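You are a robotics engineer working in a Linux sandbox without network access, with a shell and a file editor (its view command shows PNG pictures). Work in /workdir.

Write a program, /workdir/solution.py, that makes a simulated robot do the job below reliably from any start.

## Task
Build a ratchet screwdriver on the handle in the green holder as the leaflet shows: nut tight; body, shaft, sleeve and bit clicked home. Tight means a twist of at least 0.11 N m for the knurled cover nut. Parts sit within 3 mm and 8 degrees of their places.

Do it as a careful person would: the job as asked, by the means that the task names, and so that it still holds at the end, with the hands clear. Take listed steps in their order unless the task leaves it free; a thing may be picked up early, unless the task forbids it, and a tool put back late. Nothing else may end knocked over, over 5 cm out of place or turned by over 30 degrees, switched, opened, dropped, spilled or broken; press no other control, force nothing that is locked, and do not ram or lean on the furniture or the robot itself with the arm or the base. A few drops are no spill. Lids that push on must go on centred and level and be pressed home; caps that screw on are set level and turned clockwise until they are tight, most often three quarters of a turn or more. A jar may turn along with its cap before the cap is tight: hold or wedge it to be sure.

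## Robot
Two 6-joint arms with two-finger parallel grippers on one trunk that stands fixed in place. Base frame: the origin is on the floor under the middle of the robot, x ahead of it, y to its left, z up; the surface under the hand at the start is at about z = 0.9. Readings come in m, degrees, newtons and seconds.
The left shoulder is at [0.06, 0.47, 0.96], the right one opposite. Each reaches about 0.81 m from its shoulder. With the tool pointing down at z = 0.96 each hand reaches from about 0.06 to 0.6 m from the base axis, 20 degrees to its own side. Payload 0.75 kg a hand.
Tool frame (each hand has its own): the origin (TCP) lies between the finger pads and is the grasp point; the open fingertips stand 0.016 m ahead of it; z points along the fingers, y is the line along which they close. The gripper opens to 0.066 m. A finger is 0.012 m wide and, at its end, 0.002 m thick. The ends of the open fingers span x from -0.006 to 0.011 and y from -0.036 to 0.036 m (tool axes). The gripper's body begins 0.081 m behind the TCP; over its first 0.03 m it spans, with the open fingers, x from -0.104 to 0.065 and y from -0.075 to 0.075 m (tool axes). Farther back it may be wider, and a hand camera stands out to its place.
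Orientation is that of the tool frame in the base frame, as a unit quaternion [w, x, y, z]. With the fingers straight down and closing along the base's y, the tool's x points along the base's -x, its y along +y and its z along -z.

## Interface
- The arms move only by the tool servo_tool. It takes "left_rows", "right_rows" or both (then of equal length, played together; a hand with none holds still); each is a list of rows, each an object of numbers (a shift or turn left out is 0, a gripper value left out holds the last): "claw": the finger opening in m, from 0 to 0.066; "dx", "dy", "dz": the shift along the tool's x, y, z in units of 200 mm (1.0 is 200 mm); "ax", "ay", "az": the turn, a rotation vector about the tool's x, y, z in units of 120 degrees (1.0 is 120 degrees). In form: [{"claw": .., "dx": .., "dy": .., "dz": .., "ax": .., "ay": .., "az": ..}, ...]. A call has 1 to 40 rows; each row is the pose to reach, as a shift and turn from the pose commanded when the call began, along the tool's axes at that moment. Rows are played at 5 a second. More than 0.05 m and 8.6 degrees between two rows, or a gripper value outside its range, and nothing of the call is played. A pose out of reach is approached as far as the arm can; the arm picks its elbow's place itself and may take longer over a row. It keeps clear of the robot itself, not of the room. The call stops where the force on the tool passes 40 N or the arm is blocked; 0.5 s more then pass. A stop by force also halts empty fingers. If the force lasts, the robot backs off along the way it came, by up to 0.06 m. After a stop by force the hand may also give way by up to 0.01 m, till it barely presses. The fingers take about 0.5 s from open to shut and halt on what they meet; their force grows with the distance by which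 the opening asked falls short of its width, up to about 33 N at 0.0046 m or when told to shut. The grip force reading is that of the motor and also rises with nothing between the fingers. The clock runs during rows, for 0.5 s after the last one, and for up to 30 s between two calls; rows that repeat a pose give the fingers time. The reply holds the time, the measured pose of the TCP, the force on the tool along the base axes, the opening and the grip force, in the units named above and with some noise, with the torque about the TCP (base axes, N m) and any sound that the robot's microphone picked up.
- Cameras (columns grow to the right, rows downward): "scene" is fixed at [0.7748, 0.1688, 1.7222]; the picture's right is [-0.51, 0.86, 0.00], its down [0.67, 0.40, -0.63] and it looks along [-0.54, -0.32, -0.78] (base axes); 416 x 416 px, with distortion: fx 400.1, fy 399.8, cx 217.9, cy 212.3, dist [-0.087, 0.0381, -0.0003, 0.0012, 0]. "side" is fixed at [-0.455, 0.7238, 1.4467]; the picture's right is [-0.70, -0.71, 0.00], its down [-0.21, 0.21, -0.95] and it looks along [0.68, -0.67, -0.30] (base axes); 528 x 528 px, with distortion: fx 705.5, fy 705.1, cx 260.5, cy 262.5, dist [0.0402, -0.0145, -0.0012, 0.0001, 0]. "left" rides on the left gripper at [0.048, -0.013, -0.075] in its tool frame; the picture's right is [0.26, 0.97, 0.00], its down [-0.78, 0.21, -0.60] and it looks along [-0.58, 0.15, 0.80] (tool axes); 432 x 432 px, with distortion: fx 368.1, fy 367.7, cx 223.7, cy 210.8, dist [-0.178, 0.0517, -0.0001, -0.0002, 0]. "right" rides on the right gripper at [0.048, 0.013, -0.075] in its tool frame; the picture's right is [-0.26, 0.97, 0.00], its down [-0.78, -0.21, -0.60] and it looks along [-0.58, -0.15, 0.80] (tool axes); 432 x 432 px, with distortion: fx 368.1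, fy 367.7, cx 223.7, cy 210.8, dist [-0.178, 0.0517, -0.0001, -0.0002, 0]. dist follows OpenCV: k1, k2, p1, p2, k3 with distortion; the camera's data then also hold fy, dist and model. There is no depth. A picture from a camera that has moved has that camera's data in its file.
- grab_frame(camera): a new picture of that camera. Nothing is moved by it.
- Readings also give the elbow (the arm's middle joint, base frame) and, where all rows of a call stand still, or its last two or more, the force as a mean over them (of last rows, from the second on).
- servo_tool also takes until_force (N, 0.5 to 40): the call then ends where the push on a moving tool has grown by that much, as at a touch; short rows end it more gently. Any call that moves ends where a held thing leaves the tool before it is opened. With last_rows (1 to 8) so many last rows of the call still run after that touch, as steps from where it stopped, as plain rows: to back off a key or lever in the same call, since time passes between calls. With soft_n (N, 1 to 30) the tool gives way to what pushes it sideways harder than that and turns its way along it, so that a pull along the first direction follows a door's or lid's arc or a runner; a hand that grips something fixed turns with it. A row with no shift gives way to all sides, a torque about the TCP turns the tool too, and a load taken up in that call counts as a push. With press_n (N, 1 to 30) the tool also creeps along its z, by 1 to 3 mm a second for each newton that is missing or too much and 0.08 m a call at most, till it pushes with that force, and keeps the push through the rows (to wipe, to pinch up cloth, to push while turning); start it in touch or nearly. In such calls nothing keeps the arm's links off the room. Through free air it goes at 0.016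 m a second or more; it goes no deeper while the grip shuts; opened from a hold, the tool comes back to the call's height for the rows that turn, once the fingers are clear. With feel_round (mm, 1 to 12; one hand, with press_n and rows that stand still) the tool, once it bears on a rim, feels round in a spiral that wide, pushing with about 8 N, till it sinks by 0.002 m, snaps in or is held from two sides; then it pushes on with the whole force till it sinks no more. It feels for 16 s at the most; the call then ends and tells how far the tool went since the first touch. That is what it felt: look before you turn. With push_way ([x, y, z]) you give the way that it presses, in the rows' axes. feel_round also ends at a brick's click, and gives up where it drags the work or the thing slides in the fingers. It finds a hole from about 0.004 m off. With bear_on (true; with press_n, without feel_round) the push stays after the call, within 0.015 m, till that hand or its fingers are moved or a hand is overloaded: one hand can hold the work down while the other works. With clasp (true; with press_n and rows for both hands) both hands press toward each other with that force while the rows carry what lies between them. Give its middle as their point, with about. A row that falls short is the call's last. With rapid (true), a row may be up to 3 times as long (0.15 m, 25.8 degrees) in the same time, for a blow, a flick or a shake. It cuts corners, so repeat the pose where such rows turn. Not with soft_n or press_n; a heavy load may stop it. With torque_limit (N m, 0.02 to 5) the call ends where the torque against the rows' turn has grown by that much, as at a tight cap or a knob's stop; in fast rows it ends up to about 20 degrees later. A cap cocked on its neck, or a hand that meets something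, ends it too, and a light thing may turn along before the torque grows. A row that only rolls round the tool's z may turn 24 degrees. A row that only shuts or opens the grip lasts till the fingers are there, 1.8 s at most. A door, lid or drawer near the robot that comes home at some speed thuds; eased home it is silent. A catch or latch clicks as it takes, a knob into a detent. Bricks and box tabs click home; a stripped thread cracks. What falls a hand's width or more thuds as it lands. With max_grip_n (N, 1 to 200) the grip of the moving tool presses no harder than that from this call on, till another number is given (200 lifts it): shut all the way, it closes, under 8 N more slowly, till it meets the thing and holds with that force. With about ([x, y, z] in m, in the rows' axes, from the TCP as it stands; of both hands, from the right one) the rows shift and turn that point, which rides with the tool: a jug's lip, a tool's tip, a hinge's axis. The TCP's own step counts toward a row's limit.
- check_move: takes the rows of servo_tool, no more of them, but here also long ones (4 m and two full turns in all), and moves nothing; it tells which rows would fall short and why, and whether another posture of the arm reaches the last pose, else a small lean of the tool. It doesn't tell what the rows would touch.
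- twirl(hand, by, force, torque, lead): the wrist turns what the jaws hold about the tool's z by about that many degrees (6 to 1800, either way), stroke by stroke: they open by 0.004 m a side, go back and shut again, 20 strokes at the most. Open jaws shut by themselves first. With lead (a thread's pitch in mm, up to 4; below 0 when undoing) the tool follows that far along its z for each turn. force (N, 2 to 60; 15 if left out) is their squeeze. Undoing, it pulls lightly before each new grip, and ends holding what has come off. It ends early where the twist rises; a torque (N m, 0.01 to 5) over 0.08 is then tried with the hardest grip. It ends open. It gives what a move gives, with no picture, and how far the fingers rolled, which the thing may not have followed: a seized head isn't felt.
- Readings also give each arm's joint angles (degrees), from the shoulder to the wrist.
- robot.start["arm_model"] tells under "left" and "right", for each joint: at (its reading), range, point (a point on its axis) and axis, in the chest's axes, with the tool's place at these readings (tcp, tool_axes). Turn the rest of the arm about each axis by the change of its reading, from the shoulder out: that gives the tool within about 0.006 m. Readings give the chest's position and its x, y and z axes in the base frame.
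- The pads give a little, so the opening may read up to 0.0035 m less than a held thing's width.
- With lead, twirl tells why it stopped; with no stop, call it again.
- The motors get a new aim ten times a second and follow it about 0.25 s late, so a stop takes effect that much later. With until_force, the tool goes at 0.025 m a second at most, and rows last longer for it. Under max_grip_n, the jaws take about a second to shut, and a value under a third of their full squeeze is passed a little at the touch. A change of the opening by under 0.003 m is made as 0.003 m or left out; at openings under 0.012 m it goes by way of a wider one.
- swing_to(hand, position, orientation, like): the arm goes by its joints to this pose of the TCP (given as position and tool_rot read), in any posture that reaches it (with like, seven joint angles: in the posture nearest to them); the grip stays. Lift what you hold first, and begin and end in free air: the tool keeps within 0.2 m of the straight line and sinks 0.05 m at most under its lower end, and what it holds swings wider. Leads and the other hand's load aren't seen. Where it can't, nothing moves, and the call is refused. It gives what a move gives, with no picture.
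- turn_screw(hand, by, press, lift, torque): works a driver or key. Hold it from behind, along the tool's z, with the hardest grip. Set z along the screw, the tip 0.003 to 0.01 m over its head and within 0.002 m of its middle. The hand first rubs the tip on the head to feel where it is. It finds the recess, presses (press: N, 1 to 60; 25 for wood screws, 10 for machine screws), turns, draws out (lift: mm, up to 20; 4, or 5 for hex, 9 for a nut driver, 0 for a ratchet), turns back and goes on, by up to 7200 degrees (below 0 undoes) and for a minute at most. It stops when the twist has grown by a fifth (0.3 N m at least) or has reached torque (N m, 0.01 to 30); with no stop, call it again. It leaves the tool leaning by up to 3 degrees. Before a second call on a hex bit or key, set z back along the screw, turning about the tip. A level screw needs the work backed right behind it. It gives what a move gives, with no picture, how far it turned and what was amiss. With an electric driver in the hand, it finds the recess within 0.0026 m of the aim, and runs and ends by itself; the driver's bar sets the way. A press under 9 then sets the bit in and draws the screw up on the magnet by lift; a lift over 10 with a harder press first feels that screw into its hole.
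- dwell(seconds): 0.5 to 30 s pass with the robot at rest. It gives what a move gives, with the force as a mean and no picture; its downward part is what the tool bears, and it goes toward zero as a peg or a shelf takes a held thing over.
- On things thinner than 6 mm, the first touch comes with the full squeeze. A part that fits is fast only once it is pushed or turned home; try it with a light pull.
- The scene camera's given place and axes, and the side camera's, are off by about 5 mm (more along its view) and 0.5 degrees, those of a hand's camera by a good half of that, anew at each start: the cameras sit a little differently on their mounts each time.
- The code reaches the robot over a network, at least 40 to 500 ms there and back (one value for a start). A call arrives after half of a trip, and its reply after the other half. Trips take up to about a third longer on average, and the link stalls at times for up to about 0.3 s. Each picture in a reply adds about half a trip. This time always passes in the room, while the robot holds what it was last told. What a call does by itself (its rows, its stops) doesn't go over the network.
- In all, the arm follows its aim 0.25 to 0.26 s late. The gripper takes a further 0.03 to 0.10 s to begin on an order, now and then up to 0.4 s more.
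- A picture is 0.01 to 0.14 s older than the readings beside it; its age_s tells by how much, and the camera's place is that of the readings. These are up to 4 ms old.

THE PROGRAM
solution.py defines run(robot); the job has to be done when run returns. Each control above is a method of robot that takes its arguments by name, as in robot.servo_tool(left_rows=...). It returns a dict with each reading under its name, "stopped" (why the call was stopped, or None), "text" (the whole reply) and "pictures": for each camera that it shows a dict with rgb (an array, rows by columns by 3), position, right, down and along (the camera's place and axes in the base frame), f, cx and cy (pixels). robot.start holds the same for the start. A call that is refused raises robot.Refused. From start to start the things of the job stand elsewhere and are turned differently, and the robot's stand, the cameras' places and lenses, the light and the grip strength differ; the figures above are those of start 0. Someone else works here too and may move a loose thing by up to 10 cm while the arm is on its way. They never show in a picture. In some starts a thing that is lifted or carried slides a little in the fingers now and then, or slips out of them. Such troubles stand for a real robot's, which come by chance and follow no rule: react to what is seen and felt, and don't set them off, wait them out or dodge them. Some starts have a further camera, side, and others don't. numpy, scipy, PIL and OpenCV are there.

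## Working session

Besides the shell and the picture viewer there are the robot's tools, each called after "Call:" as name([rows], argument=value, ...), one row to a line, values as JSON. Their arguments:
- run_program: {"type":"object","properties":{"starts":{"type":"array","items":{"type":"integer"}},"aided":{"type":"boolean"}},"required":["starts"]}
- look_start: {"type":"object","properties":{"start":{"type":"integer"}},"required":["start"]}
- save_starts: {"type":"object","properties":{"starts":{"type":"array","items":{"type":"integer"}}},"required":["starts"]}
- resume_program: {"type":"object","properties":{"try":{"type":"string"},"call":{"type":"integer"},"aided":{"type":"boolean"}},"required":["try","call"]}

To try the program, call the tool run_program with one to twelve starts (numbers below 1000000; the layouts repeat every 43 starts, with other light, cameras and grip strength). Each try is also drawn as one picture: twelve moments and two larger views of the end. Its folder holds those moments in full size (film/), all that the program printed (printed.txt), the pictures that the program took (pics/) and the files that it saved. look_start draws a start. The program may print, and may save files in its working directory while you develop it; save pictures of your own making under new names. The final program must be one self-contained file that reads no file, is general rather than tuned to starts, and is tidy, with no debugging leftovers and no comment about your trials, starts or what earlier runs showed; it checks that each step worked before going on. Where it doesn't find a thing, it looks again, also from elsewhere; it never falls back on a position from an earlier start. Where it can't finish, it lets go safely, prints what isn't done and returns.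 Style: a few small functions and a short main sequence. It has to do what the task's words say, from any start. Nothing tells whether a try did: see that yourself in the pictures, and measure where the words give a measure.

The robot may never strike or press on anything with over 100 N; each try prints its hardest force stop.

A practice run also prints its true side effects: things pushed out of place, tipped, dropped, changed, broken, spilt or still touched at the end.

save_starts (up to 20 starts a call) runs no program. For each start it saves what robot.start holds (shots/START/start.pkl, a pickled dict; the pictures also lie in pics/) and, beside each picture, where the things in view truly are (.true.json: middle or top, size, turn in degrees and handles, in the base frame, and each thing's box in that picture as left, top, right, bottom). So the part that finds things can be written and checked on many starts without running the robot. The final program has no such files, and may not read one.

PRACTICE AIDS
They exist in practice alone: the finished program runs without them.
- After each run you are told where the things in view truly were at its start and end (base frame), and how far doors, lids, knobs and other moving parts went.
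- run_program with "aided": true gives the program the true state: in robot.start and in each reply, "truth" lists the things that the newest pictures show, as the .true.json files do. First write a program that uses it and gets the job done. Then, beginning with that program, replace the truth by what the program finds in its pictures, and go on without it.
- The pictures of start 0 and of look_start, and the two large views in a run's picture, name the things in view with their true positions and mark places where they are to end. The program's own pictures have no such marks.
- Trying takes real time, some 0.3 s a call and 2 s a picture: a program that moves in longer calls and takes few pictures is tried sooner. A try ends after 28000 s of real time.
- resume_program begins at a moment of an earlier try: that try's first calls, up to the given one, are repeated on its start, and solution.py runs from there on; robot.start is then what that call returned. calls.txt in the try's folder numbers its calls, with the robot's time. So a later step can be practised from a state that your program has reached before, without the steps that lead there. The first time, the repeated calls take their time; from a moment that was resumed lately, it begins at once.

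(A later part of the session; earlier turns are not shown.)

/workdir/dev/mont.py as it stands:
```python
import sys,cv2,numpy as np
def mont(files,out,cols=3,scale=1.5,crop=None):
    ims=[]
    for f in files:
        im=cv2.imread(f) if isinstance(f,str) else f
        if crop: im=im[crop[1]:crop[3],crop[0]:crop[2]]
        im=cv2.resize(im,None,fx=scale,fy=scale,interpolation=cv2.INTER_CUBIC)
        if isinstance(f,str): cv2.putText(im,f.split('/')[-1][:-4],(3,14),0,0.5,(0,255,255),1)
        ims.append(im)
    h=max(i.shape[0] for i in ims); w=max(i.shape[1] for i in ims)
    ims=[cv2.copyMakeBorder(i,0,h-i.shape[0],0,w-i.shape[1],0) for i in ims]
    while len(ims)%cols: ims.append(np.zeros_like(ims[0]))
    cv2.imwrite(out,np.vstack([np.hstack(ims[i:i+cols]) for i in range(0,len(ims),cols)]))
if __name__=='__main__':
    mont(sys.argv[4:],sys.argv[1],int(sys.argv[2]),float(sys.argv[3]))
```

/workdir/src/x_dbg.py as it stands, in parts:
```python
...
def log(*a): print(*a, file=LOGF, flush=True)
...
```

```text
  File "solution.py", line 1385, in persist
    return job(bench, *arguments)
  File "solution.py", line 1476, in <lambda>
    f = globals()[name]; globals()[name] = lambda *a, **k: g(f, *a, **k)
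                                                           ~^^^^^^^^^^^^
  File "solution.py", line 1528, in _
    log('MOUNT', part.name, 'call', D['calls'], 'clock', D['rep']['clock'], 'real %.0f' % (time.time() - D['t0'])); f(bench, part)
                                                                                                                    ~^^^^^^^^^^^^^
  File "solution.py", line 1394, in mount
    find(bench, part)
    ~~~~^^^^^^^^^^^^^
  File "solution.py", line 1476, in <lambda>
    f = globals()[name]; globals()[name] = lambda *a, **k: g(f, *a, **k)
                                                           ~^^^^^^^^^^^^
  File "solution.py", line 1522, in _
    log(' find', part.name); f(bench, part); log(' found', part.pose()[:3, 3].round(3), 'T', tru(part.name))
                             ~^^^^^^^^^^^^^
  File "solution.py", line 1171, in find
    score, pose, seen = glance(bench, part, hand, spots)
                        ~~~~~~^^^^^^^^^^^^^^^^^^^^^^^^^^
  File "solution.py", line 1119, in glance
    for speck in specks(picture, inv(camera), spots[seen & (bench.off_holes(spots) > 6)], size):
                 ~~~~~~^^^^^^^^^^^^^^^^^^^^^^^^^^^^^^^^^^^^^^^^^^^^^^^^^^^^^^^^^^^^^^^^^^^^^^^^
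  File "solution.py", line 393, in specks
    rates, found = picture.stands_out(inner, outer), []
                   ~~~~~~~~~~~~~~~~~~^^^^^^^^^^^^^^
  File "solution.py", line 279, in stands_out
    colours = [np.ma.array(np.log(self.colours(pixels)), mask=mask) for pixels, mask in zip((inner, outer), hidden)]
                                  ~~~~~~~~~~~~^^^^^^^^
  File "solution.py", line 241, in colours
    return cv2.remap(self.smooth, pixels[..., 0], pixels[..., 1], cv2.INTER_LINEAR, borderMode=cv2.BORDER_REPLICATE)
           ~~~~~~~~~^^^^^^^^^^^^^^^^^^^^^^^^^^^^^^^^^^^^^^^^^^^^^^^^^^^^^^^^^^^^^^^^^^^^^^^^^^^^^^^^^^^^^^^^^^^^^^^^
cv2.error: OpenCV(4.12.0) /io/opencv/modules/imgproc/src/imgwarp.cpp:1713: error: (-215:Assertion failed) dst.cols < SHRT_MAX && dst.rows < SHRT_MAX && src.cols < SHRT_MAX && src.rows < SHRT_MAX in function 'remap'

start 14: the program crashed; ended at 1736 s after 726 calls; force stops 0; side effects: none; picture: runs/033_start14/film.png
truly, at the start (base frame, m): small bronze bush middle [0.388, 0.137, 0.931], turned -97.0 degrees; steel pawl middle [0.382, 0.093, 0.929], turned -97.0 degrees; steel pawl middle [0.377, 0.048, 0.929], turned -97.0 degrees; ratchet gear middle [0.439, 0.06, 0.932], turned -97.0 degrees; fluted selector collar middle [0.427, -0.037, 0.932], turned -97.0 degrees; rod magnet middle [0.371, 0.003, 0.928], turned -97.0 degrees; ratchet body middle [0.446, 0.12, 0.927], turned -97.0 degrees; knurled cover nut middle [0.419, -0.094, 0.934], turned -97.0 degrees; screwdriver shaft middle [0.432, 0.011, 0.95], turned -97.0 degrees; bit holder sleeve middle [0.365, -0.041, 0.94], turned -97.0 degrees; new cross-head bit middle [0.513, -0.087, 0.903], turned -173.0 degrees; bare screwdriver handle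 middle [0.423, -0.22, 0.962], turned -90.0 degrees; beige parts board middle [0.404, 0.024, 0.912], turned -97.0 degrees; screwdriver leaflet middle [0.64, -0.25, 1.033], turned -90.0 degrees
truly, at the end (base frame, m): small bronze bush middle [0.423, -0.22, 1.025], turned -122.0 degrees; steel pawl middle [0.423, -0.21, 1.033], turned 90.0 degrees; steel pawl middle [0.423, -0.23, 1.033], turned 91.0 degrees; ratchet gear middle [0.423, -0.22, 1.038], turned -86.0 degrees; fluted selector collar middle [0.423, -0.22, 1.026], turned -92.0 degrees; rod magnet middle [0.371, 0.003, 0.928], turned -97.0 degrees; ratchet body middle [0.423, -0.22, 1.017], turned -90.0 degrees; knurled cover nut middle [0.423, -0.22, 1.042], turned -136.0 degrees; screwdriver shaft middle [0.108, 0.156, 0.051], turned -71.0 degrees; bit holder sleeve middle [0.365, -0.041, 0.94], turned -97.0 degrees; new cross-head bit middle [0.339, -0.086, 0.928], turned -29.0 degrees; bare screwdriver handle middle [0.423, -0.22, 0.962], turned -90.0 degrees; beige parts board middle [0.404, 0.024, 0.912], turned -97.0 degrees; screwdriver leaflet middle [0.64, -0.25, 1.033], turned -90.0 degrees
^^^^^^^^
  File "solution.py", line 1546, in _
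    try: f(Counted(robot))
         ~^^^^^^^^^^^^^^^^
  File "solution.py", line 1432, in run
    persist(bench, mount, left[0])
    ~~~~~~~^^^^^^^^^^^^^^^^^^^^^^^
  File "solution.py", line 1385, in persist
    return job(bench, *arguments)
  File "solution.py", line 1476, in <lambda>
    f = globals()[name]; globals()[name] = lambda *a, **k: g(f, *a, **k)
                                                           ~^^^^^^^^^^^^
  File "solution.py", line 1528, in _
    log('MOUNT', part.name, 'call', D['calls'], 'clock', D['rep']['clock'], 'real %.0f' % (time.time() - D['t0'])); f(bench, part)
                                                                                                                    ~^^^^^^^^^^^^^
  File "solution.py", line 1394, in mount
    find(bench, part)
    ~~~~^^^^^^^^^^^^^
  File "solution.py", line 1476, in <lambda>
    f = globals()[name]; globals()[name] = lambda *a, **k: g(f, *a, **k)
                                                           ~^^^^^^^^^^^^
  File "solution.py", line 1522, in _
    log(' find', part.name); f(bench, part); log(' found', part.pose()[:3, 3].round(3), 'T', tru(part.name))
                             ~^^^^^^^^^^^^^
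  File "solution.py", line 1171, in find
    score, pose, seen = glance(bench, part, hand, spots)
                        ~~~~~~^^^^^^^^^^^^^^^^^^^^^^^^^^
  File "solution.py", line 1119, in glance
    for speck in specks(picture, inv(camera), spots[seen & (bench.off_holes(spots) > 6)], size):
                 ~~~~~~^^^^^^^^^^^^^^^^^^^^^^^^^^^^^^^^^^^^^^^^^^^^^^^^^^^^^^^^^^^^^^^^^^^^^^^^
  File "solution.py", line 393, in specks
    rates, found = picture.stands_out(inner, outer), []
                   ~~~~~~~~~~~~~~~~~~^^^^^^^^^^^^^^
  File "solution.py", line 279, in stands_out
    colours = [np.ma.array(np.log(self.colours(pixels)), mask=mask) for pixels, mask in zip((inner, outer), hidden)]
                                  ~~~~~~~~~~~~^^^^^^^^
  File "solution.py", line 241, in colours
    return cv2.remap(self.smooth, pixels[..., 0], pixels[..., 1], cv2.INTER_LINEAR, borderMode=cv2.BORDER_REPLICATE)
           ~~~~~~~~~^^^^^^^^^^^^^^^^^^^^^^^^^^^^^^^^^^^^^^^^^^^^^^^^^^^^^^^^^^^^^^^^^^^^^^^^^^^^^^^^^^^^^^^^^^^^^^^^
cv2.error: OpenCV(4.12.0) /io/opencv/modules/imgproc/src/imgwarp.cpp:1713: error: (-215:Assertion failed) dst.cols < SHRT_MAX && dst.rows < SHRT_MAX && src.cols < SHRT_MAX && src.rows < SHRT_MAX in function 'remap'
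```

```bash
cd /workdir/runs; cat > ../dev/sm.sh <<'E'
# summary of tries: sm.sh 033
cd /workdir/runs; for d in $1_start*; do echo "== $d $(tail -1 $d/log.txt)"; grep -E "^!!|^ recover|^ found" $d/log.txt | cut -c1-${2:-130} | uniq | head -${3:-14}; done
E
sh ../dev/sm.sh 033 120 8; echo; for s in 0 1 3 5 6 8 11 12 14; do echo -n "$s: "; awk '/^MOUNT/{p=$2} /^     enter/{c[p]++} /^     sink/{k[p]++} END{for(i in k) printf "%s:%d ", i, k[i]; print ""}' 033_start$s/log.txt; done
```

```text
== 033_start0 END calls 684 real 1320
 found [ 0.418 -0.104  0.903] T [0.426, -0.101] y69 t90 z0.9
== 033_start1 END calls 717 real 1443
 found [ 0.468 -0.128  0.903] T [0.474, -0.12] y98 t90 z0.9
!! the fingers have missed the bit call 611
 recover [None, None] [5.5, 16.9]
 found [ 0.463 -0.124  0.903] T [0.47, -0.12] y81 t90 z0.9
== 033_start10 END calls 299 real 1087
!! the parts board is not to be seen call 40
 recover [None, None] [66.0, 66.0]
!! the parts board is not to be seen call 94
 recover [None, None] [66.0, 66.0]
!! the parts board is not to be seen call 140
 recover [None, None] [66.0, 66.0]
!! the parts board is not to be seen call 194
 recover [None, None] [66.0, 66.0]
== 033_start11 END calls 790 real 1567
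 found [ 0.465 -0.168  0.903] T [0.466, -0.156] y138 t90 z0.9
!! the fingers have missed the bit call 29
 recover [None, None] [5.0, 66.0]
 found [ 0.467 -0.169  0.903] T [0.466, -0.156] y155 t90 z0.9
!! the bit is not where it was call 746
 recover [None, None] [12.4, 17.0]
 found [ 0.429 -0.223  1.124] T [0.512, -0.434] y1 t90 z0.898
!! the bit is not where it was call 756
== 033_start12 END calls 995 real 1747
 found [ 0.355 -0.124  0.903] T [0.346, -0.105] y-152 t90 z0.9
!! the bit is not where it was call 663
 recover [None, None] [12.9, 16.9]
 found [ 0.521 -0.33   0.903] T [0.511, -0.314] y36 t90 z0.898
!! the bit is not where it was call 911
 recover [None, None] [12.3, 16.9]
 found [ 0.426 -0.225  1.125] T [0.569, -0.021] y-24 t90 z0.898
!! the bit is not where it was call 919
== 033_start14 END calls 726 real 1413
 found [ 0.515 -0.098  0.903] T [0.513, -0.087] y-173 t90 z0.9
!! the shaft is not where it was call 513
 recover [None, None] [16.3, 10.7]
 found [ 0.365 -0.293  0.906] T [0.338, -0.325] y-37 t90 z0.899
!! the shaft is not where it was call 713
 recover [None, None] [0.0, 65.5]
== 033_start2 END calls 240 real 1077
 found [ 0.479 -0.284  0.903] T [0.484, -0.278] y162 t90 z0.9
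!! the body is not where it was call 146
 recover [None, None] [36.4, 66.0]
!! the body is not to be seen call 203
 recover [None, None] [66.0, 66.0]
== 033_start3 END calls 589 real 1573
 found [ 0.371 -0.076  0.903] T [0.356, -0.079] y-97 t90 z0.9
!! stopped in row 4 (right hand): the held thing left the tool; the commanded pose is now the measured one call 295
 recover ['collar', None] [10.0, 16.8]
!! stopped in row 6 (right hand): the force on the tool passed its limit at 40 N (the readings are from after the stop);
 recover ['collar', None] [9.9, 16.8]
!! the collar is not to be seen call 399
 recover [None, None] [66.0, 66.0]
!! the collar is not to be seen call 460
== 033_start5 END calls 1160 real 1980
!! the bit is not to be seen call 69
 recover [None, None] [66.1, 66.1]
 found [ 0.467 -0.037  0.903] T [0.478, -0.034] y95 t90 z0.9
!! the fingers have missed the bit call 135
 recover [None, None] [5.3, 66.1]
 found [ 0.467 -0.043  0.903] T [0.477, -0.035] y114 t90 z0.898
!! stopped in row 8 (right hand): the force on the tool passed its limit at 40 N (the readings are from after the stop);
 recover [None, None] [0.0, 16.5]
== 033_start6 END calls 764 real 1634
 found [ 0.516 -0.103  0.903] T [0.514, -0.12] y6 t90 z0.9
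!! stopped in row 8 (right hand): the held thing left the tool; the commanded pose is now the measured one call 463
 recover ['nut', None] [0.0, 16.8]
 found [ 0.407 -0.016  0.924] T [0.401, -0.02] y-173 t180 z0.925
!! the nut does not go in call 690
 recover ['nut', None] [37.7, 66.0]
!! the nut is not to be seen call 749
 recover [None, None] [65.8, 66.0]
== 033_start8 END calls 756 real 1423
 found [ 0.399 -0.096  0.903] T [0.409, -0.1] y61 t90 z0.9
!! the shaft does not go in call 732
 recover [None, 'shaft'] [49.9, 9.6]
!! it found no way there; nothing moved call 734
 recover [None, 'shaft'] [49.9, 9.6]
!! it found no way there; nothing moved call 736
 recover [None, 'shaft'] [49.9, 9.6]
!! there is no room to put the shaft down call 738
== 033_start9 END calls 16 real 93

0: pawl:2 shaft:1 nut:1 body:1 magnet:1 gear:1 bush:1 bit:1 sleeve:1 collar:1 
1: pawl:2 shaft:1 nut:1 body:1 magnet:1 gear:1 bush:1 bit:3 sleeve:1 collar:1 
3: pawl:2 body:1 gear:1 bush:1 
5: pawl:2 shaft:2 nut:1 body:1 magnet:1 gear:1 bush:1 bit:10 sleeve:1 collar:1 
6: pawl:2 nut:11 body:1 gear:1 bush:1 collar:1 
8: pawl:2 shaft:11 nut:1 body:1 gear:1 bush:1 collar:1 
11: pawl:2 shaft:1 nut:1 body:1 magnet:1 gear:1 bush:1 bit:5 sleeve:1 collar:1 
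12: pawl:2 shaft:1 nut:1 body:1 magnet:1 gear:1 bush:1 bit:11 sleeve:1 collar:1 
14: pawl:2 shaft:11 nut:1 body:1 gear:1 bush:1 collar:1 
```

```bash
cd /workdir/runs; sed -n '/MOUNT shaft/,$p' 033_start8/log.txt | cut -c1-175 | head -42;  echo; sed -n '/MOUNT shaft/,$p' 033_start14/log.txt | cut -c1-175 | head -22
```

```text
MOUNT shaft call 507 clock 1232.4 real 1097
 plan shaft left cost 26 lean 25 25 w11 to board [0.425, 0.002, 0.917] [-40, 23, 75, -1, 57, 2] [-54, 32, 59, 5, 65, -13] 7s
   look 161 l d3.0 [-1.0 -2.1 -0.0 -0.4 -0.2 -0.3] 0.71  shaft:0.52 [0.1 0.3 -0.0 0.1 0.0 0.0] T [0.477, 0.112] y-87 t0 z0.913
   look 162 l d0.7 [0.2 0.3 0.1 0.0 -0.0 -0.0] 0.68  shaft:0.56 [0.0 -0.1 0.0 0.0 0.0 0.0] T [0.477, 0.112] y-87 t0 z0.913
   look 163 l d0.8 [-0.6 0.5 0.3 0.2 0.0 -0.0] 0.64  shaft:0.60 [0.1 -0.0 -0.0 0.0 0.0 0.0] T [0.477, 0.112] y-87 t0 z0.913
  picked F[0.2, 0.3, -0.7] w9.6
   look 164 l d3.6 [0.2 -0.4 0.1 0.0 -0.2 0.1] 0.73 board:0.90 shaft:0.66 [-2.0 0.7 0.4 -0.6 -2.0 0.1] T [0.424, 0.003] y-87 t1 z0.932
   look 165 l d0.8 [0.2 -0.2 -0.0 0.0 0.0 0.0] 0.72 board:0.91 shaft:0.64 [0.0 0.0 -0.0 -0.0 -0.0 0.0] T [0.422, 0.004] y-87 t2 z0.932
     enter [0.8 0.1 0.2 0.3 0.2 -0.1] F[-3.9, 4.4, -0.4] w9.6 15
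     sink [3.4 -2.0 5.9 -0.9 -1.0 0.1] F[5.6, -7.6, 9.4] w9.6 3
   look 166 l d0.7 [0.2 -0.8 0.2 -0.1 -0.0 -0.0] 0.67 board:0.89 shaft:0.47 [0.0 0.0 -0.5 -0.3 -0.2 -0.5] T [0.421, 0.005] y-87 t5 z0.942
   look 167 l d0.7 [-0.3 1.0 -0.2 0.2 0.0 0.0] 0.65 board:0.84 shaft:0.46 [-0.0 -0.0 -0.0 -0.0 -0.1 -0.1] T [0.421, 0.006] y-87 t5 z0.929
     enter [1.4 -0.9 0.3 -0.1 -0.1 0.2] F[-1.4, 1.8, -0.4] w9.6 14
     sink [3.4 -2.2 5.4 -1.0 -0.7 0.1] F[0.3, 0.0, 6.3] w9.6 3
   look 168 l d0.7 [0.1 -0.5 0.2 -0.0 -0.0 0.0] 0.66 board:0.87 shaft:0.47 [1.1 -0.5 -1.5 0.3 1.3 -0.2] T [0.421, 0.005] y-88 t7 z0.938
   look 169 l d1.4 [-0.2 0.7 -0.1 0.0 0.1 -0.1] 0.65 board:0.82 shaft:0.47 [0.0 -0.0 -0.1 -0.0 -0.0 -0.1] T [0.421, 0.005] y-82 t5 z0.928
     enter [1.3 -1.2 0.9 -0.3 -0.1 -0.2] F[-2.3, 4.6, -1.6] w9.6 4
     sink [3.3 -2.5 6.2 -1.1 -0.9 0.3] F[0.9, -0.6, 6.1] w9.6 3
   look 170 l d1.1 [0.1 -0.4 0.0 0.0 -0.0 0.1] 0.68 board:0.88 shaft:0.51 [1.0 -0.1 -1.1 -0.1 1.0 -0.3] T [0.421, 0.005] y-89 t7 z0.941
   look 171 l d1.4 [-0.6 0.4 0.2 0.1 0.1 -0.0] 0.66 board:0.84 shaft:0.50 [0.0 0.0 -0.1 -0.1 0.0 -0.0] T [0.42, 0.005] y-95 t6 z0.926
     enter [2.4 -2.8 0.7 0.4 -0.8 -0.1] F[3.5, -4.8, 5.2] w9.6 6
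     sink [3.4 -3.6 6.0 -1.0 -1.0 -0.0] F[3.2, -5.1, 7.0] w9.6 3
   look 172 l d1.2 [-0.1 0.2 -0.4 0.0 0.0 -0.0] 0.69 board:0.90 shaft:0.49 [2.1 0.3 -1.9 -0.1 2.3 0.4] T [0.421, 0.006] y-89 t9 z0.939
   look 173 l d1.8 [0.3 -0.2 0.0 -0.3 -0.1 -0.2] 0.68 board:0.90 shaft:0.50 [0.0 0.0 -0.0 -0.1 0.0 -0.1] T [0.422, 0.002] y-77 t6 z0.928
     enter [1.3 -3.3 1.1 0.2 0.3 0.0] F[1.9, -2.9, 1.3] w9.6 8
     sink [4.5 -3.8 6.6 -1.0 -1.2 0.1] F[6.9, -7.9, 9.6] w9.6 3
   look 174 l d1.5 [-0.4 0.1 -0.2 0.1 -0.1 0.2] 0.70 board:0.94 shaft:0.51 [2.0 0.0 -1.2 -0.1 2.0 -0.1] T [0.422, 0.005] y-89 t8 z0.94
   look 175 l d2.1 [-0.5 0.4 0.1 0.1 -0.0 0.1] 0.69 board:0.94 shaft:0.55 [-0.0 0.1 0.0 0.1 -0.0 0.3] T [0.422, 0.004] y-101 t6 z0.93
     enter [1.1 -2.6 0.4 0.6 0.4 -0.2] F[-2.1, 2.5, -0.9] w9.6 23
     sink [3.4 -5.6 6.1 -1.3 -1.0 -0.2] F[5.0, -5.7, 7.7] w9.4 3
   look 176 l d1.8 [-1.9 -0.8 0.2 0.3 -0.5 0.2] 0.65/0.73 board:0.92 shaft:0.54 [5.0 0.3 -3.7 -0.6 5.1 -0.4] T [0.42, 0.005] y-89 t12 z0.939
   look 177 l d2.7 [2.1 1.5 -1.9 -0.1 0.9 -0.4] 0.70 board:0.84 shaft:0.60 [0.0 0.0 -0.0 0.1 -0.0 0.1] T [0.423, 0.004] y-72 t8 z0.929
     enter [0.3 -1.7 0.4 -0.3 -0.1 0.5] F[-2.6, 4.6, -0.5] w9.4 12
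     sink [3.8 -4.1 5.6 -1.3 -1.0 -0.2] F[3.6, -5.1, 7.1] w9.4 3
   look 178 l d2.6 [-1.4 0.1 0.9 0.3 -0.4 0.3] 0.66 board:0.95 shaft:0.47 [1.7 0.4 -2.0 -0.4 1.9 0.1] T [0.421, 0.005] y-90 t12 z0.943
   look 179 l d3.0 [0.8 0.5 0.4 -0.2 0.1 0.4] 0.69 board:0.93 shaft:0.51 [-0.1 -0.1 -0.0 -0.1 -0.1 -0.2] T [0.423, 0.005] y-107 t10 z0.93
     enter [1.4 -1.6 1.1 -0.3 0.5 0.9] F[0.4, -2.8, 0.6] w9.4 8
     sink [2.4 -4.2 6.3 -1.2 -0.9 -0.1] F[2.5, -3.0, 4.5] w9.4 3
   look 180 l d2.7 [-1.8 -0.5 0.1 0.2 -0.1 -0.1] 0.68 board:0.92 shaft:0.51 [3.9 0.1 -3.5 -0.0 4.4 0.1] T [0.42, 0.006] y-90 t14 z0.939
   look 181 l d3.6 [2.4 0.1 -2.6 -0.1 0.6 -0.6] 0.70 board:0.89 shaft:0.59 [0.7 -0.0 -0.6 0.2 0.8 0.2] T [0.422, 0.005] y-66 t11 z0.928
     enter [1.0 -0.2 0.5 0.2 -0.1 0.0] F[-1.4, 3.7, 0.1] w9.4 10
     sink [4.3 -1.0 5.7 -0.7 -0.9 0.1] F[1.8, -1.1, 4.4] w9.6 3

MOUNT shaft call 455 clock 1070.0 real 857
 plan shaft right cost 34 lean 30 30 w11 to gear [0.425, -0.217, 1.041] [52, 32, 61, 1, 57, -2] [28, 0, 84, 16, 71, -33] 0s
   look 93 r d4.0 [3.2 -1.7 2.7 -0.7 0.2 0.1] 0.65  shaft:0.54 [-0.1 0.0 -0.0 -0.0 -0.1 0.0] T [0.432, 0.011] y-97 t0 z0.913
   look 94 r d1.0 [-1.1 -0.5 -0.8 0.1 0.1 -0.0] 0.60  shaft:0.55 [0.4 0.2 0.0 -0.0 0.1 -0.0] T [0.432, 0.011] y-97 t0 z0.913
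   look 95 r d0.7 [-0.2 -0.3 0.3 0.0 0.1 -0.1] 0.63  shaft:0.62 [0.5 0.2 0.0 0.1 -0.2 0.0] T [0.432, 0.011] y-97 t0 z0.913
  picked F[-1.4, -2.1, -2.2] w9.2
   peep [-40.0 -16.0]
   look 96 r d4.0 [-0.1 2.5 -3.6 0.0 0.0 -0.5] 0.57/0.59 gear:0.36 shaft:0.31 [-1.0 -1.1 -0.7 -0.2 -1.0 -1.8] T [0.38, -0.236] y-92 t1 z1.06
   look 97 r d1.4 [0.4 0.3 -1.0 0.3 -0.0 0.1] 0.54/0.57 gear:0.18 shaft:0.32 [-1.8 -0.6 -0.3 0.5 -1.0 -0.5] T [0.419, -0.224] y-94 t7 z1.05
     enter [6.7 13.7 2.2 1.4 -1.0 0.4] F[0.5, 2.7, 8.9] w9.2 23
     sink [2.6 6.3 13.7 1.4 -1.4 0.2] F[2.0, 2.0, 13.1] w9.2 3
   peep [-32.0 -16.0]
   look 98 r d1.1 [1.0 -0.7 0.7 -0.0 0.0 0.2] 0.54/0.57 gear:0.36 shaft:0.42 [0.2 0.4 -2.4 -2.4 -0.2 -2.9] T [0.384, -0.244] y-93 t16 z1.056
   look 99 r d1.2 [-0.6 -0.9 0.0 0.2 -0.0 -0.3] 0.53/0.55 gear:0.39 shaft:0.42 [0.4 -0.2 -0.3 -0.1 0.3 -0.6] T [0.415, -0.23] y-97 t21 z1.039
     enter [1.1 -0.7 -4.8 -0.7 -0.1 -0.2] F[1.8, 0.0, 0.8] w9.2 4
     sink [0.1 0.5 -1.0 0.1 -0.2 0.3] F[0.8, 0.5, 0.2] w9.2 2
  release [0.2 0.9 2.0 0.1 -0.2 0.3] F[0.8, 0.5, 0.2] w9.2
     < 511  heard: thud
   look 100 r d0.8 [0.9 0.1 -0.5 -0.1 0.0 0.2] 0.50/0.54  shaft:0.14 [0.4 -0.4 -2.0 2.3 1.9 0.0] T [0.338, -0.325] y-37 t90 z0.899
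!! the shaft is not where it was call 513
 recover [None, None] [16.3, 10.7]
MOUNT shaft call 516 clock 1193.5 real 962
```

```bash
cd /workdir/runs; python ../dev/mont.py ../v/a.png 3 0.6 033_start8/163shaft.jpg 033_start8/164shaft.jpg 033_start8/165shaft.jpg 033_start14/095shaft.jpg 033_start14/096shaft.jpg 033_start14/097shaft.jpg; sed -n '/MOUNT nut/,/MOUNT shaft/p' 033_start14/log.txt | cut -c1-160 | tail -8
```

```text
  stroke [0.06 0.02 0.02 0.01] F[3.1, 1.5, 0.8] w37.7
   look 90 r d0.6 [0.1 -0.1 -0.1 -0.0 -0.1 0.0] 0.61  nut:0.54 [-0.2 0.1 -0.3 0.2 -0.2 0.0] T [0.423, -0.224] y1 t2 z1.033
  stroke [ 0.03  0.06 -0.    0.08] F[4.3, 3.5, 1.2] w38.1
   look 91 r d0.7 [-0.3 0.2 0.5 -0.1 0.1 -0.1] 0.60  nut:0.55 [-0.0 0.2 -0.4 -0.1 0.2 -0.0] T [0.423, -0.223] y-118 t2 z1.032
  stroke [0.26 0.32] F[6.0, 5.2, 7.0] w38.1
   look 92 r d3.5 [-0.4 -0.7 -0.2 0.2 -0.6 -0.1] 0.58  nut:0.59 [0.1 -0.0 -0.5 -1.7 -1.0 -0.2] T [0.423, -0.22] y-140 t0 z1.033
DONE nut yaw -31 T [0.423, -0.22] y-140 t0 z1.033
MOUNT shaft call 455 clock 1070.0 real 857
```

View /workdir/v/a.png

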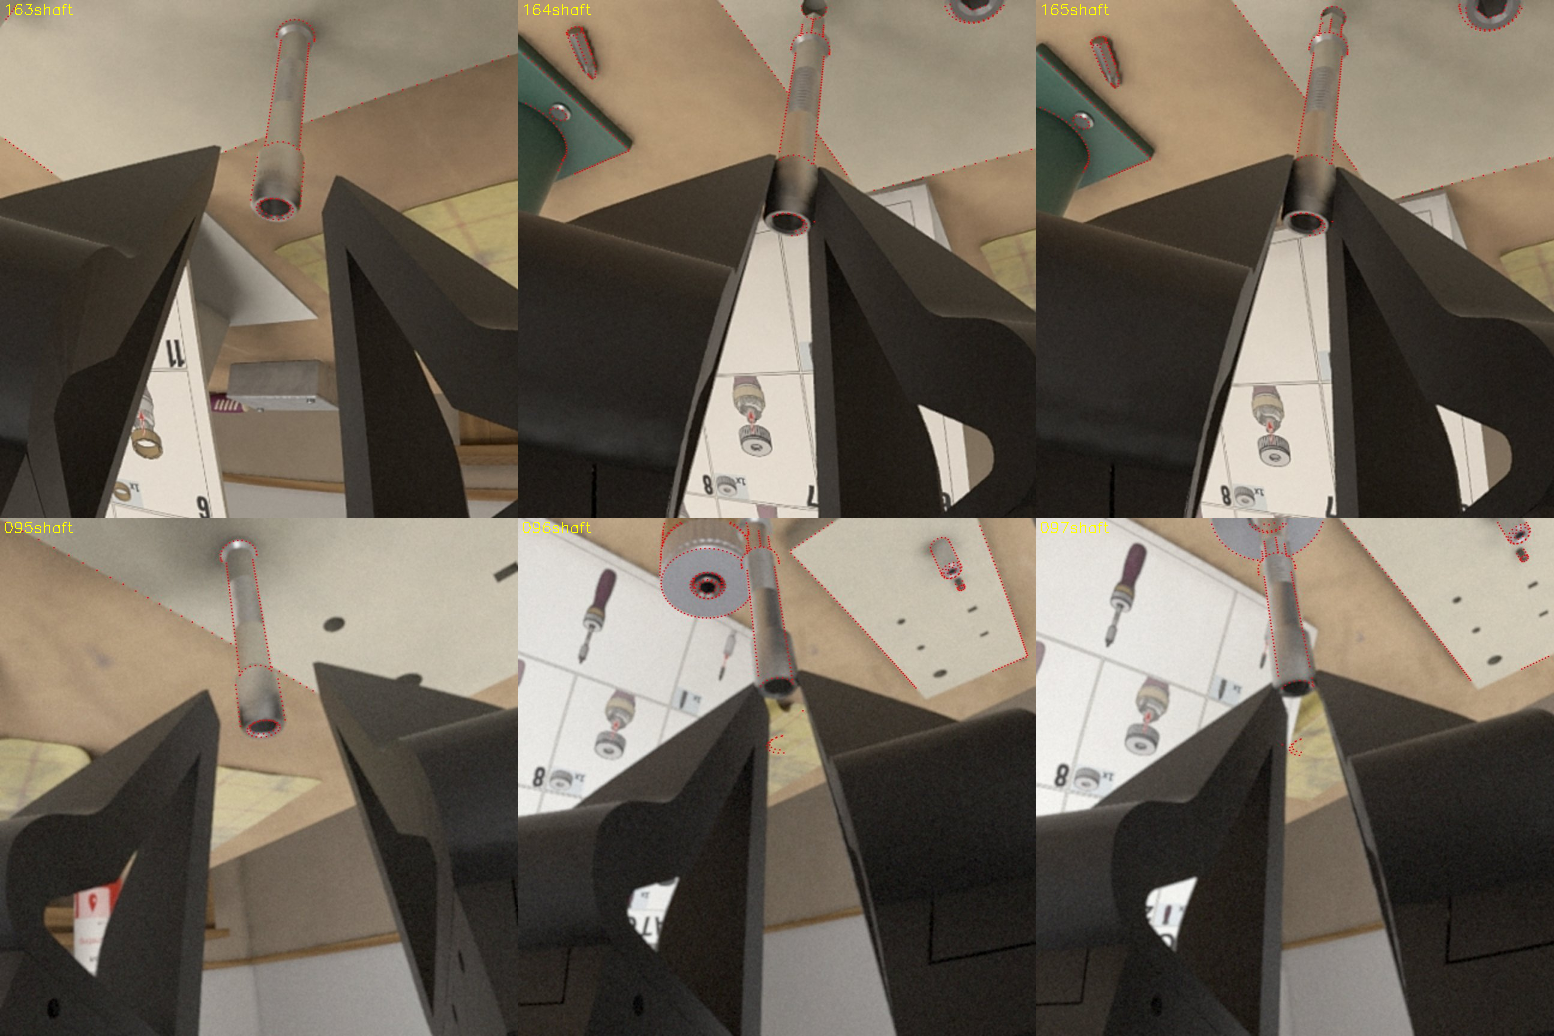

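```bash
cd /workdir/runs; for s in 0 1 11 12; do echo "== $s"; sed -n '/MOUNT bit/,$p' 033_start$s/log.txt | grep -vE "peep|sight|board:" | sed -E 's/ F\[[^]]*\]//; s/d[0-9.]+ \[[^]]*\] //' | cut -c1-135 | awk '/look/{if(p~/enter|sink/||q){} } {print}' | head -$((s==0?14:34)); done
```

```text
== 0
MOUNT bit call 626 clock 1386.0 real 1244
 plan bit right cost 37 lean 10 -80 w8 to sleeve [0.374, -0.178, 1.12] [60, 23, 86, 0, 61, 0] [15, 16, 87, 77, 102, 74] 1s
   look 181 r 0.72  bit:0.65 [-0.1 -0.1 0.0 0.1 -0.0 -0.2] T [0.304, -0.037] y-30 t90 z0.9
   look 182 r 0.71  bit:0.64 [-0.1 -0.1 -0.0 0.0 -0.0 0.1] T [0.304, -0.037] y-30 t90 z0.9
   look 183 r 0.62  bit:0.59 [0.0 -0.1 -0.0 -0.0 -0.0 0.4] T [0.304, -0.037] y-30 t90 z0.9
  picked w5.9
   look 184 r 0.75 sleeve:0.74 bit:0.71 [-0.2 -0.0 -0.2 0.5 0.1 -0.0] T [0.357, -0.22] y-150 t2 z1.152
   look 185 r 0.80 sleeve:-1.00 bit:0.73 [0.0 -0.0 -0.0 0.1 -0.0 -0.0] T [0.37, -0.171] y-151 t1 z1.136
     enter [0.3 -0.0 -1.7 -0.7 -0.4 -0.2] w5.9 8
     sink [-0.8 -0.2 -1.7 0.3 -0.3 -0.0] w5.9 4
  release [-0.8 -0.2 6.8 0.3 -0.3 -0.0] w5.9
   look 186 r 0.69/0.71  bit:0.36 [-0.0 -0.0 -0.5 -0.0 0.1 -0.2] T [0.372, -0.171] y-151 t1 z1.127
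   look 187 r 0.70  bit:0.54 [0.1 0.1 3.6 -0.2 0.1 -0.2] T [0.372, -0.171] y-151 t1 z1.127
   look 188 r 0.74  bit:0.59 [-0.0 -0.0 -0.0 -0.0 -0.0 -0.2] T [0.372, -0.171] y-151 t1 z1.127
== 1
MOUNT bit call 602 clock 1335.8 real 1185
 plan bit right cost 98 lean -5 -5 w13 to table [0.348, -0.064, 0.903] [41, 38, 61, -4, 78, -128] [54, 33, 69, 1, 83, 12] 65s
   look 144 r 0.74  bit:0.64 [0.2 0.0 0.0 0.0 -0.0 0.3] T [0.474, -0.12] y98 t90 z0.9
   look 145 r 0.71  bit:0.63 [-0.0 -0.1 0.0 0.0 -0.0 0.0] T [0.474, -0.12] y98 t90 z0.9
   look 146 r 0.63  bit:0.57 [0.0 0.0 0.0 -0.0 -0.0 0.2] T [0.474, -0.12] y98 t90 z0.9
!! the fingers have missed the bit call 611
 recover [None, None] [5.5, 16.9]
MOUNT bit call 614 clock 1391.4 real 1276
 find bit
 found [ 0.463 -0.124  0.903] T [0.47, -0.12] y81 t90 z0.9
 plan bit right cost 77 lean -5 -95 w8 to sleeve [0.428, -0.227, 1.12] [41, 37, 62, -4, 78, -128] [58, -5, 125, -111, 67, -54] 5s
   look 161 r 0.74  bit:0.71 [0.4 0.1 0.0 -0.1 0.0 0.7] T [0.47, -0.12] y81 t90 z0.9
   look 162 r 0.76  bit:0.72 [0.1 0.0 0.0 -0.0 0.0 -0.0] T [0.47, -0.12] y81 t90 z0.9
   look 163 r 0.73  bit:0.69 [0.0 -0.1 0.0 -0.0 0.0 0.1] T [0.47, -0.12] y81 t90 z0.9
  picked w5.9
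   look 164 r 0.56 sleeve:-1.00 bit:0.71 [0.1 0.0 0.2 0.7 -0.5 0.3] T [0.376, -0.232] y88 t2 z1.145
   look 165 r 0.58 sleeve:-1.00 bit:0.72 [-0.0 -0.0 0.0 -0.0 -0.1 0.1] T [0.424, -0.222] y88 t1 z1.133
     enter [1.3 3.3 -0.3 -0.6 0.4 0.6] w5.9 12
     sink [-0.4 0.1 4.5 0.5 -1.1 0.0] w5.9 3
   look 166 r 0.55 sleeve:0.57 bit:0.71 [-0.0 -0.1 0.0 -0.2 -0.2 0.1] T [0.376, -0.175] y88 t1 z1.144
   look 167 r 0.59 sleeve:-1.00 bit:0.72 [0.0 0.0 0.0 0.1 -0.0 0.0] T [0.423, -0.222] y88 t0 z1.14
     enter [1.4 3.3 2.3 -1.8 -0.5 0.0] w5.9 7
     sink [-0.2 0.4 7.0 0.3 -1.5 0.3] w5.9 3
   look 168 r 0.61 sleeve:0.63 bit:0.72 [0.0 -0.0 0.0 -0.1 -0.0 0.1] T [0.376, -0.175] y88 t1 z1.147
   look 169 r 0.55 sleeve:-1.00 bit:0.67 [0.1 0.0 0.1 0.1 -0.1 0.1] T [0.423, -0.219] y94 t0 z1.138
     enter [0.8 2.9 2.8 -1.2 -1.1 0.1] w5.9 6
     sink [-0.7 -0.5 1.7 0.3 -0.9 0.1] w5.9 9
  release [-0.3 -0.4 10.2 0.3 -1.0 6.1] w5.9
   look 170 r 0.52/0.60  bit:0.66 [0.0 0.0 1.9 -3.6 -0.9 2.5] T [0.423, -0.22] y94 t4 z1.127
   look 171 r 0.66  bit:0.53 [0.1 -0.1 0.3 0.2 0.2 0.2] T [0.423, -0.22] y94 t4 z1.127
   look 172 r 0.71  bit:0.51 [0.0 -0.0 0.0 0.1 0.1 0.2] T [0.423, -0.22] y94 t4 z1.127
     < 711  heard: snap
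     press 12 w4.6 2
   look 173 r 0.74  bit:0.45 [0.1 -0.2 0.1 0.3 0.2 -0.5] T [0.423, -0.22] y91 t2 z1.12
== 11
MOUNT bit call 653 clock 1494.8 real 1320
 plan bit right cost 39 lean 10 -80 w8 to sleeve [0.426, -0.221, 1.12] [47, 19, 93, 6, 60, -36] [8, 23, 76, 76, 108, 77] 0s
   look 142 r 0.78  bit:0.76 [-0.5 0.4 0.0 0.1 0.1 0.9] T [0.354, -0.119] y-8 t90 z0.9
   look 143 r 0.68  bit:0.63 [-0.0 -0.2 -0.0 0.1 0.0 0.3] T [0.354, -0.119] y-8 t90 z0.9
   look 144 r 0.62  bit:0.61 [-0.0 -0.0 0.0 0.0 0.0 0.1] T [0.354, -0.119] y-8 t90 z0.9
  picked w5.9
   look 145 r 0.71/0.73 sleeve:0.71 bit:0.46 [-0.2 0.1 0.2 0.9 -0.1 0.3] T [0.418, -0.271] y-117 t1 z1.146
   look 146 r 0.70/0.73 sleeve:-1.00 bit:0.43 [-0.6 0.1 0.1 0.5 -0.5 0.2] T [0.421, -0.22] y-119 t1 z1.138
     enter [1.1 0.6 -1.0 0.2 -0.6 0.1] w5.3 7
     sink [-0.3 0.6 3.1 1.0 -0.7 -0.0] w5.3 3
   look 147 r 0.74 sleeve:0.73 bit:0.48 [-0.1 0.0 0.0 0.4 -0.0 -0.0] T [0.413, -0.269] y-120 t1 z1.149
   look 148 r 0.76 sleeve:-1.00 bit:0.50 [-0.0 -0.0 -0.0 0.0 -0.0 0.0] T [0.421, -0.221] y-120 t2 z1.139
     enter [2.2 0.6 -1.4 0.1 0.9 0.3] w5.3 4
     sink [-0.2 1.1 3.0 1.4 -0.7 -0.0] w5.3 3
   look 149 r 0.76 sleeve:0.76 bit:0.51 [-0.0 0.0 0.0 0.3 -0.0 -0.0] T [0.415, -0.267] y-121 t2 z1.149
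   look 150 r 0.74 sleeve:-1.00 bit:0.55 [-0.0 0.0 0.0 0.1 -0.0 -0.0] T [0.422, -0.22] y-116 t2 z1.138
     enter [1.1 -0.2 -0.9 -0.2 0.8 0.1] w5.3 8
     sink [-0.3 1.0 3.4 1.8 -0.2 -0.1] w5.3 3
   look 151 r 0.75 sleeve:0.70 bit:0.53 [0.0 0.0 0.0 0.2 0.1 -0.1] T [0.414, -0.269] y-122 t2 z1.151
   look 152 r 0.77 sleeve:-1.00 bit:0.52 [0.0 -0.0 -0.0 -0.0 0.0 -0.0] T [0.421, -0.22] y-128 t2 z1.142
     enter [2.3 1.0 -0.5 0.5 0.5 -0.1] w5.3 5
     sink [-0.1 1.4 3.8 1.4 -0.5 -0.4] w5.3 3
   look 153 r 0.79 sleeve:0.78 bit:0.59 [0.0 -0.0 -0.0 0.2 0.0 -0.1] T [0.416, -0.269] y-123 t1 z1.149
   look 154 r 0.71 sleeve:-1.00 bit:0.62 [-0.1 0.0 0.0 0.1 0.0 0.0] T [0.421, -0.22] y-111 t2 z1.138
     enter [2.5 1.9 0.3 1.3 0.5 0.0] w5.3 6
     sink [-0.1 1.5 0.0 1.3 -0.0 -0.2] w5.3 6
  release [-0.3 2.6 8.5 1.3 -0.2 11.8] w5.3
     < 742  heard: thud, thud
   look 155 r 0.63  bit:-1.00 [0.0 0.0 0.0 0.0 0.0 0.0] T 
   look 156 r 0.56/0.57  bit:0.20 [-0.0 0.1 -0.0 -0.3 -0.1 -0.5] T 
!! the bit is not where it was call 746
 recover [None, None] [12.4, 17.0]
MOUNT bit call 749 clock 1688.0 real 1465
 find bit
== 12
MOUNT bit call 634 clock 1427.9 real 1118
 plan bit right cost 44 lean 10 -80 w8 to sleeve [0.424, -0.228, 1.12] [55, 27, 80, -9, 79, 122] [58, -10, 120, -91, 57, -72] 0s
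   look 125 r 0.63  bit:0.64 [0.0 -0.2 0.0 -0.1 0.2 4.2] T [0.346, -0.105] y-152 t90 z0.9
   look 126 r 0.66  bit:0.64 [0.0 0.1 0.0 -0.0 -0.0 0.1] T [0.346, -0.105] y-152 t90 z0.9
   look 127 r 0.64  bit:0.62 [-0.1 0.2 0.0 -0.0 -0.0 -0.2] T [0.346, -0.105] y-152 t90 z0.9
  picked w5.9
   look 128 r 0.58 sleeve:-1.00 bit:0.73 [0.2 -0.0 -0.1 0.2 -0.3 0.1] T [0.386, -0.23] y89 t3 z1.158
   look 129 r 0.56 sleeve:-1.00 bit:0.71 [-0.0 -0.0 -0.1 -0.0 0.1 0.0] T [0.42, -0.221] y89 t2 z1.142
     enter [0.1 0.2 -1.9 -0.2 0.6 -0.2] w5.9 7
     sink [-0.1 -0.6 1.9 -0.2 -0.7 0.2] w5.9 3
  release [-0.1 -0.6 10.4 -0.2 -0.7 0.2] w5.9
     < 661  heard: thud, thud, thud
   look 130 r 0.54/0.58  bit:0.29 [0.4 -0.3 -5.8 0.9 1.6 0.8] T [0.511, -0.314] y36 t90 z0.898
!! the bit is not where it was call 663
 recover [None, None] [12.9, 16.9]
MOUNT bit call 666 clock 1500.5 real 1165
 find bit
   look 131 r 0.64/0.66 holder:0.69 bit:0.42 [-0.6 0.3 0.4 -0.5 0.0 -1.5] T [0.511, -0.314] y36 t90 z0.898
 found [ 0.521 -0.33   0.903] T [0.511, -0.314] y36 t90 z0.898
 plan bit right cost 46 lean 15 -75 w8 to sleeve [0.426, -0.226, 1.12] [24, 24, 85, -16, 68, 80] [57, -11, 117, -83, 55, -81] 1s
   look 146 r 0.58  bit:0.67 [0.1 -0.1 -0.0 0.1 0.1 -3.5] T [0.511, -0.314] y36 t90 z0.898
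   look 147 r 0.63  bit:0.68 [-0.0 0.2 0.0 -0.0 0.0 0.3] T [0.511, -0.314] y36 t90 z0.898
   look 148 r 0.55  bit:0.59 [-0.0 0.0 0.0 0.0 0.0 -0.2] T [0.511, -0.314] y36 t90 z0.898
  picked w5.9
   look 149 r 0.37/0.53 sleeve:-1.00 bit:0.67 [0.6 -0.5 -1.8 -3.0 -2.3 1.9] T [0.386, -0.23] y-157 t2 z1.155
   look 150 r 0.58 sleeve:-1.00 bit:0.69 [0.0 -0.0 -0.0 -0.0 -0.0 0.0] T [0.42, -0.222] y-154 t1 z1.138
     enter [1.6 3.3 1.4 -0.5 -0.5 0.6] w5.9 23
     sink [0.5 -0.6 5.8 0.3 -1.2 0.3] w5.9 3
   look 151 r 0.59 sleeve:-1.00 bit:0.71 [0.0 -0.0 -0.1 -0.5 -0.2 0.2] T [0.462, -0.23] y-156 t1 z1.148
   look 152 r 0.60 sleeve:-1.00 bit:0.72 [0.0 -0.0 -0.0 -0.1 -0.0 0.0] T [0.423, -0.22] y-155 t2 z1.138
     enter [2.2 1.7 1.3 -0.8 -0.3 0.1] w5.9 5
     sink [0.2 -0.6 5.6 0.2 -1.5 0.2] w5.9 3
   look 153 r 0.55 sleeve:-1.00 bit:0.66 [0.1 -0.0 -0.0 -0.3 0.1 0.1] T [0.381, -0.237] y-156 t2 z1.149
   look 154 r 0.59 sleeve:-1.00 bit:0.71 [0.0 -0.0 0.0 -0.0 -0.0 0.0] T [0.422, -0.222] y-150 t1 z1.137
```

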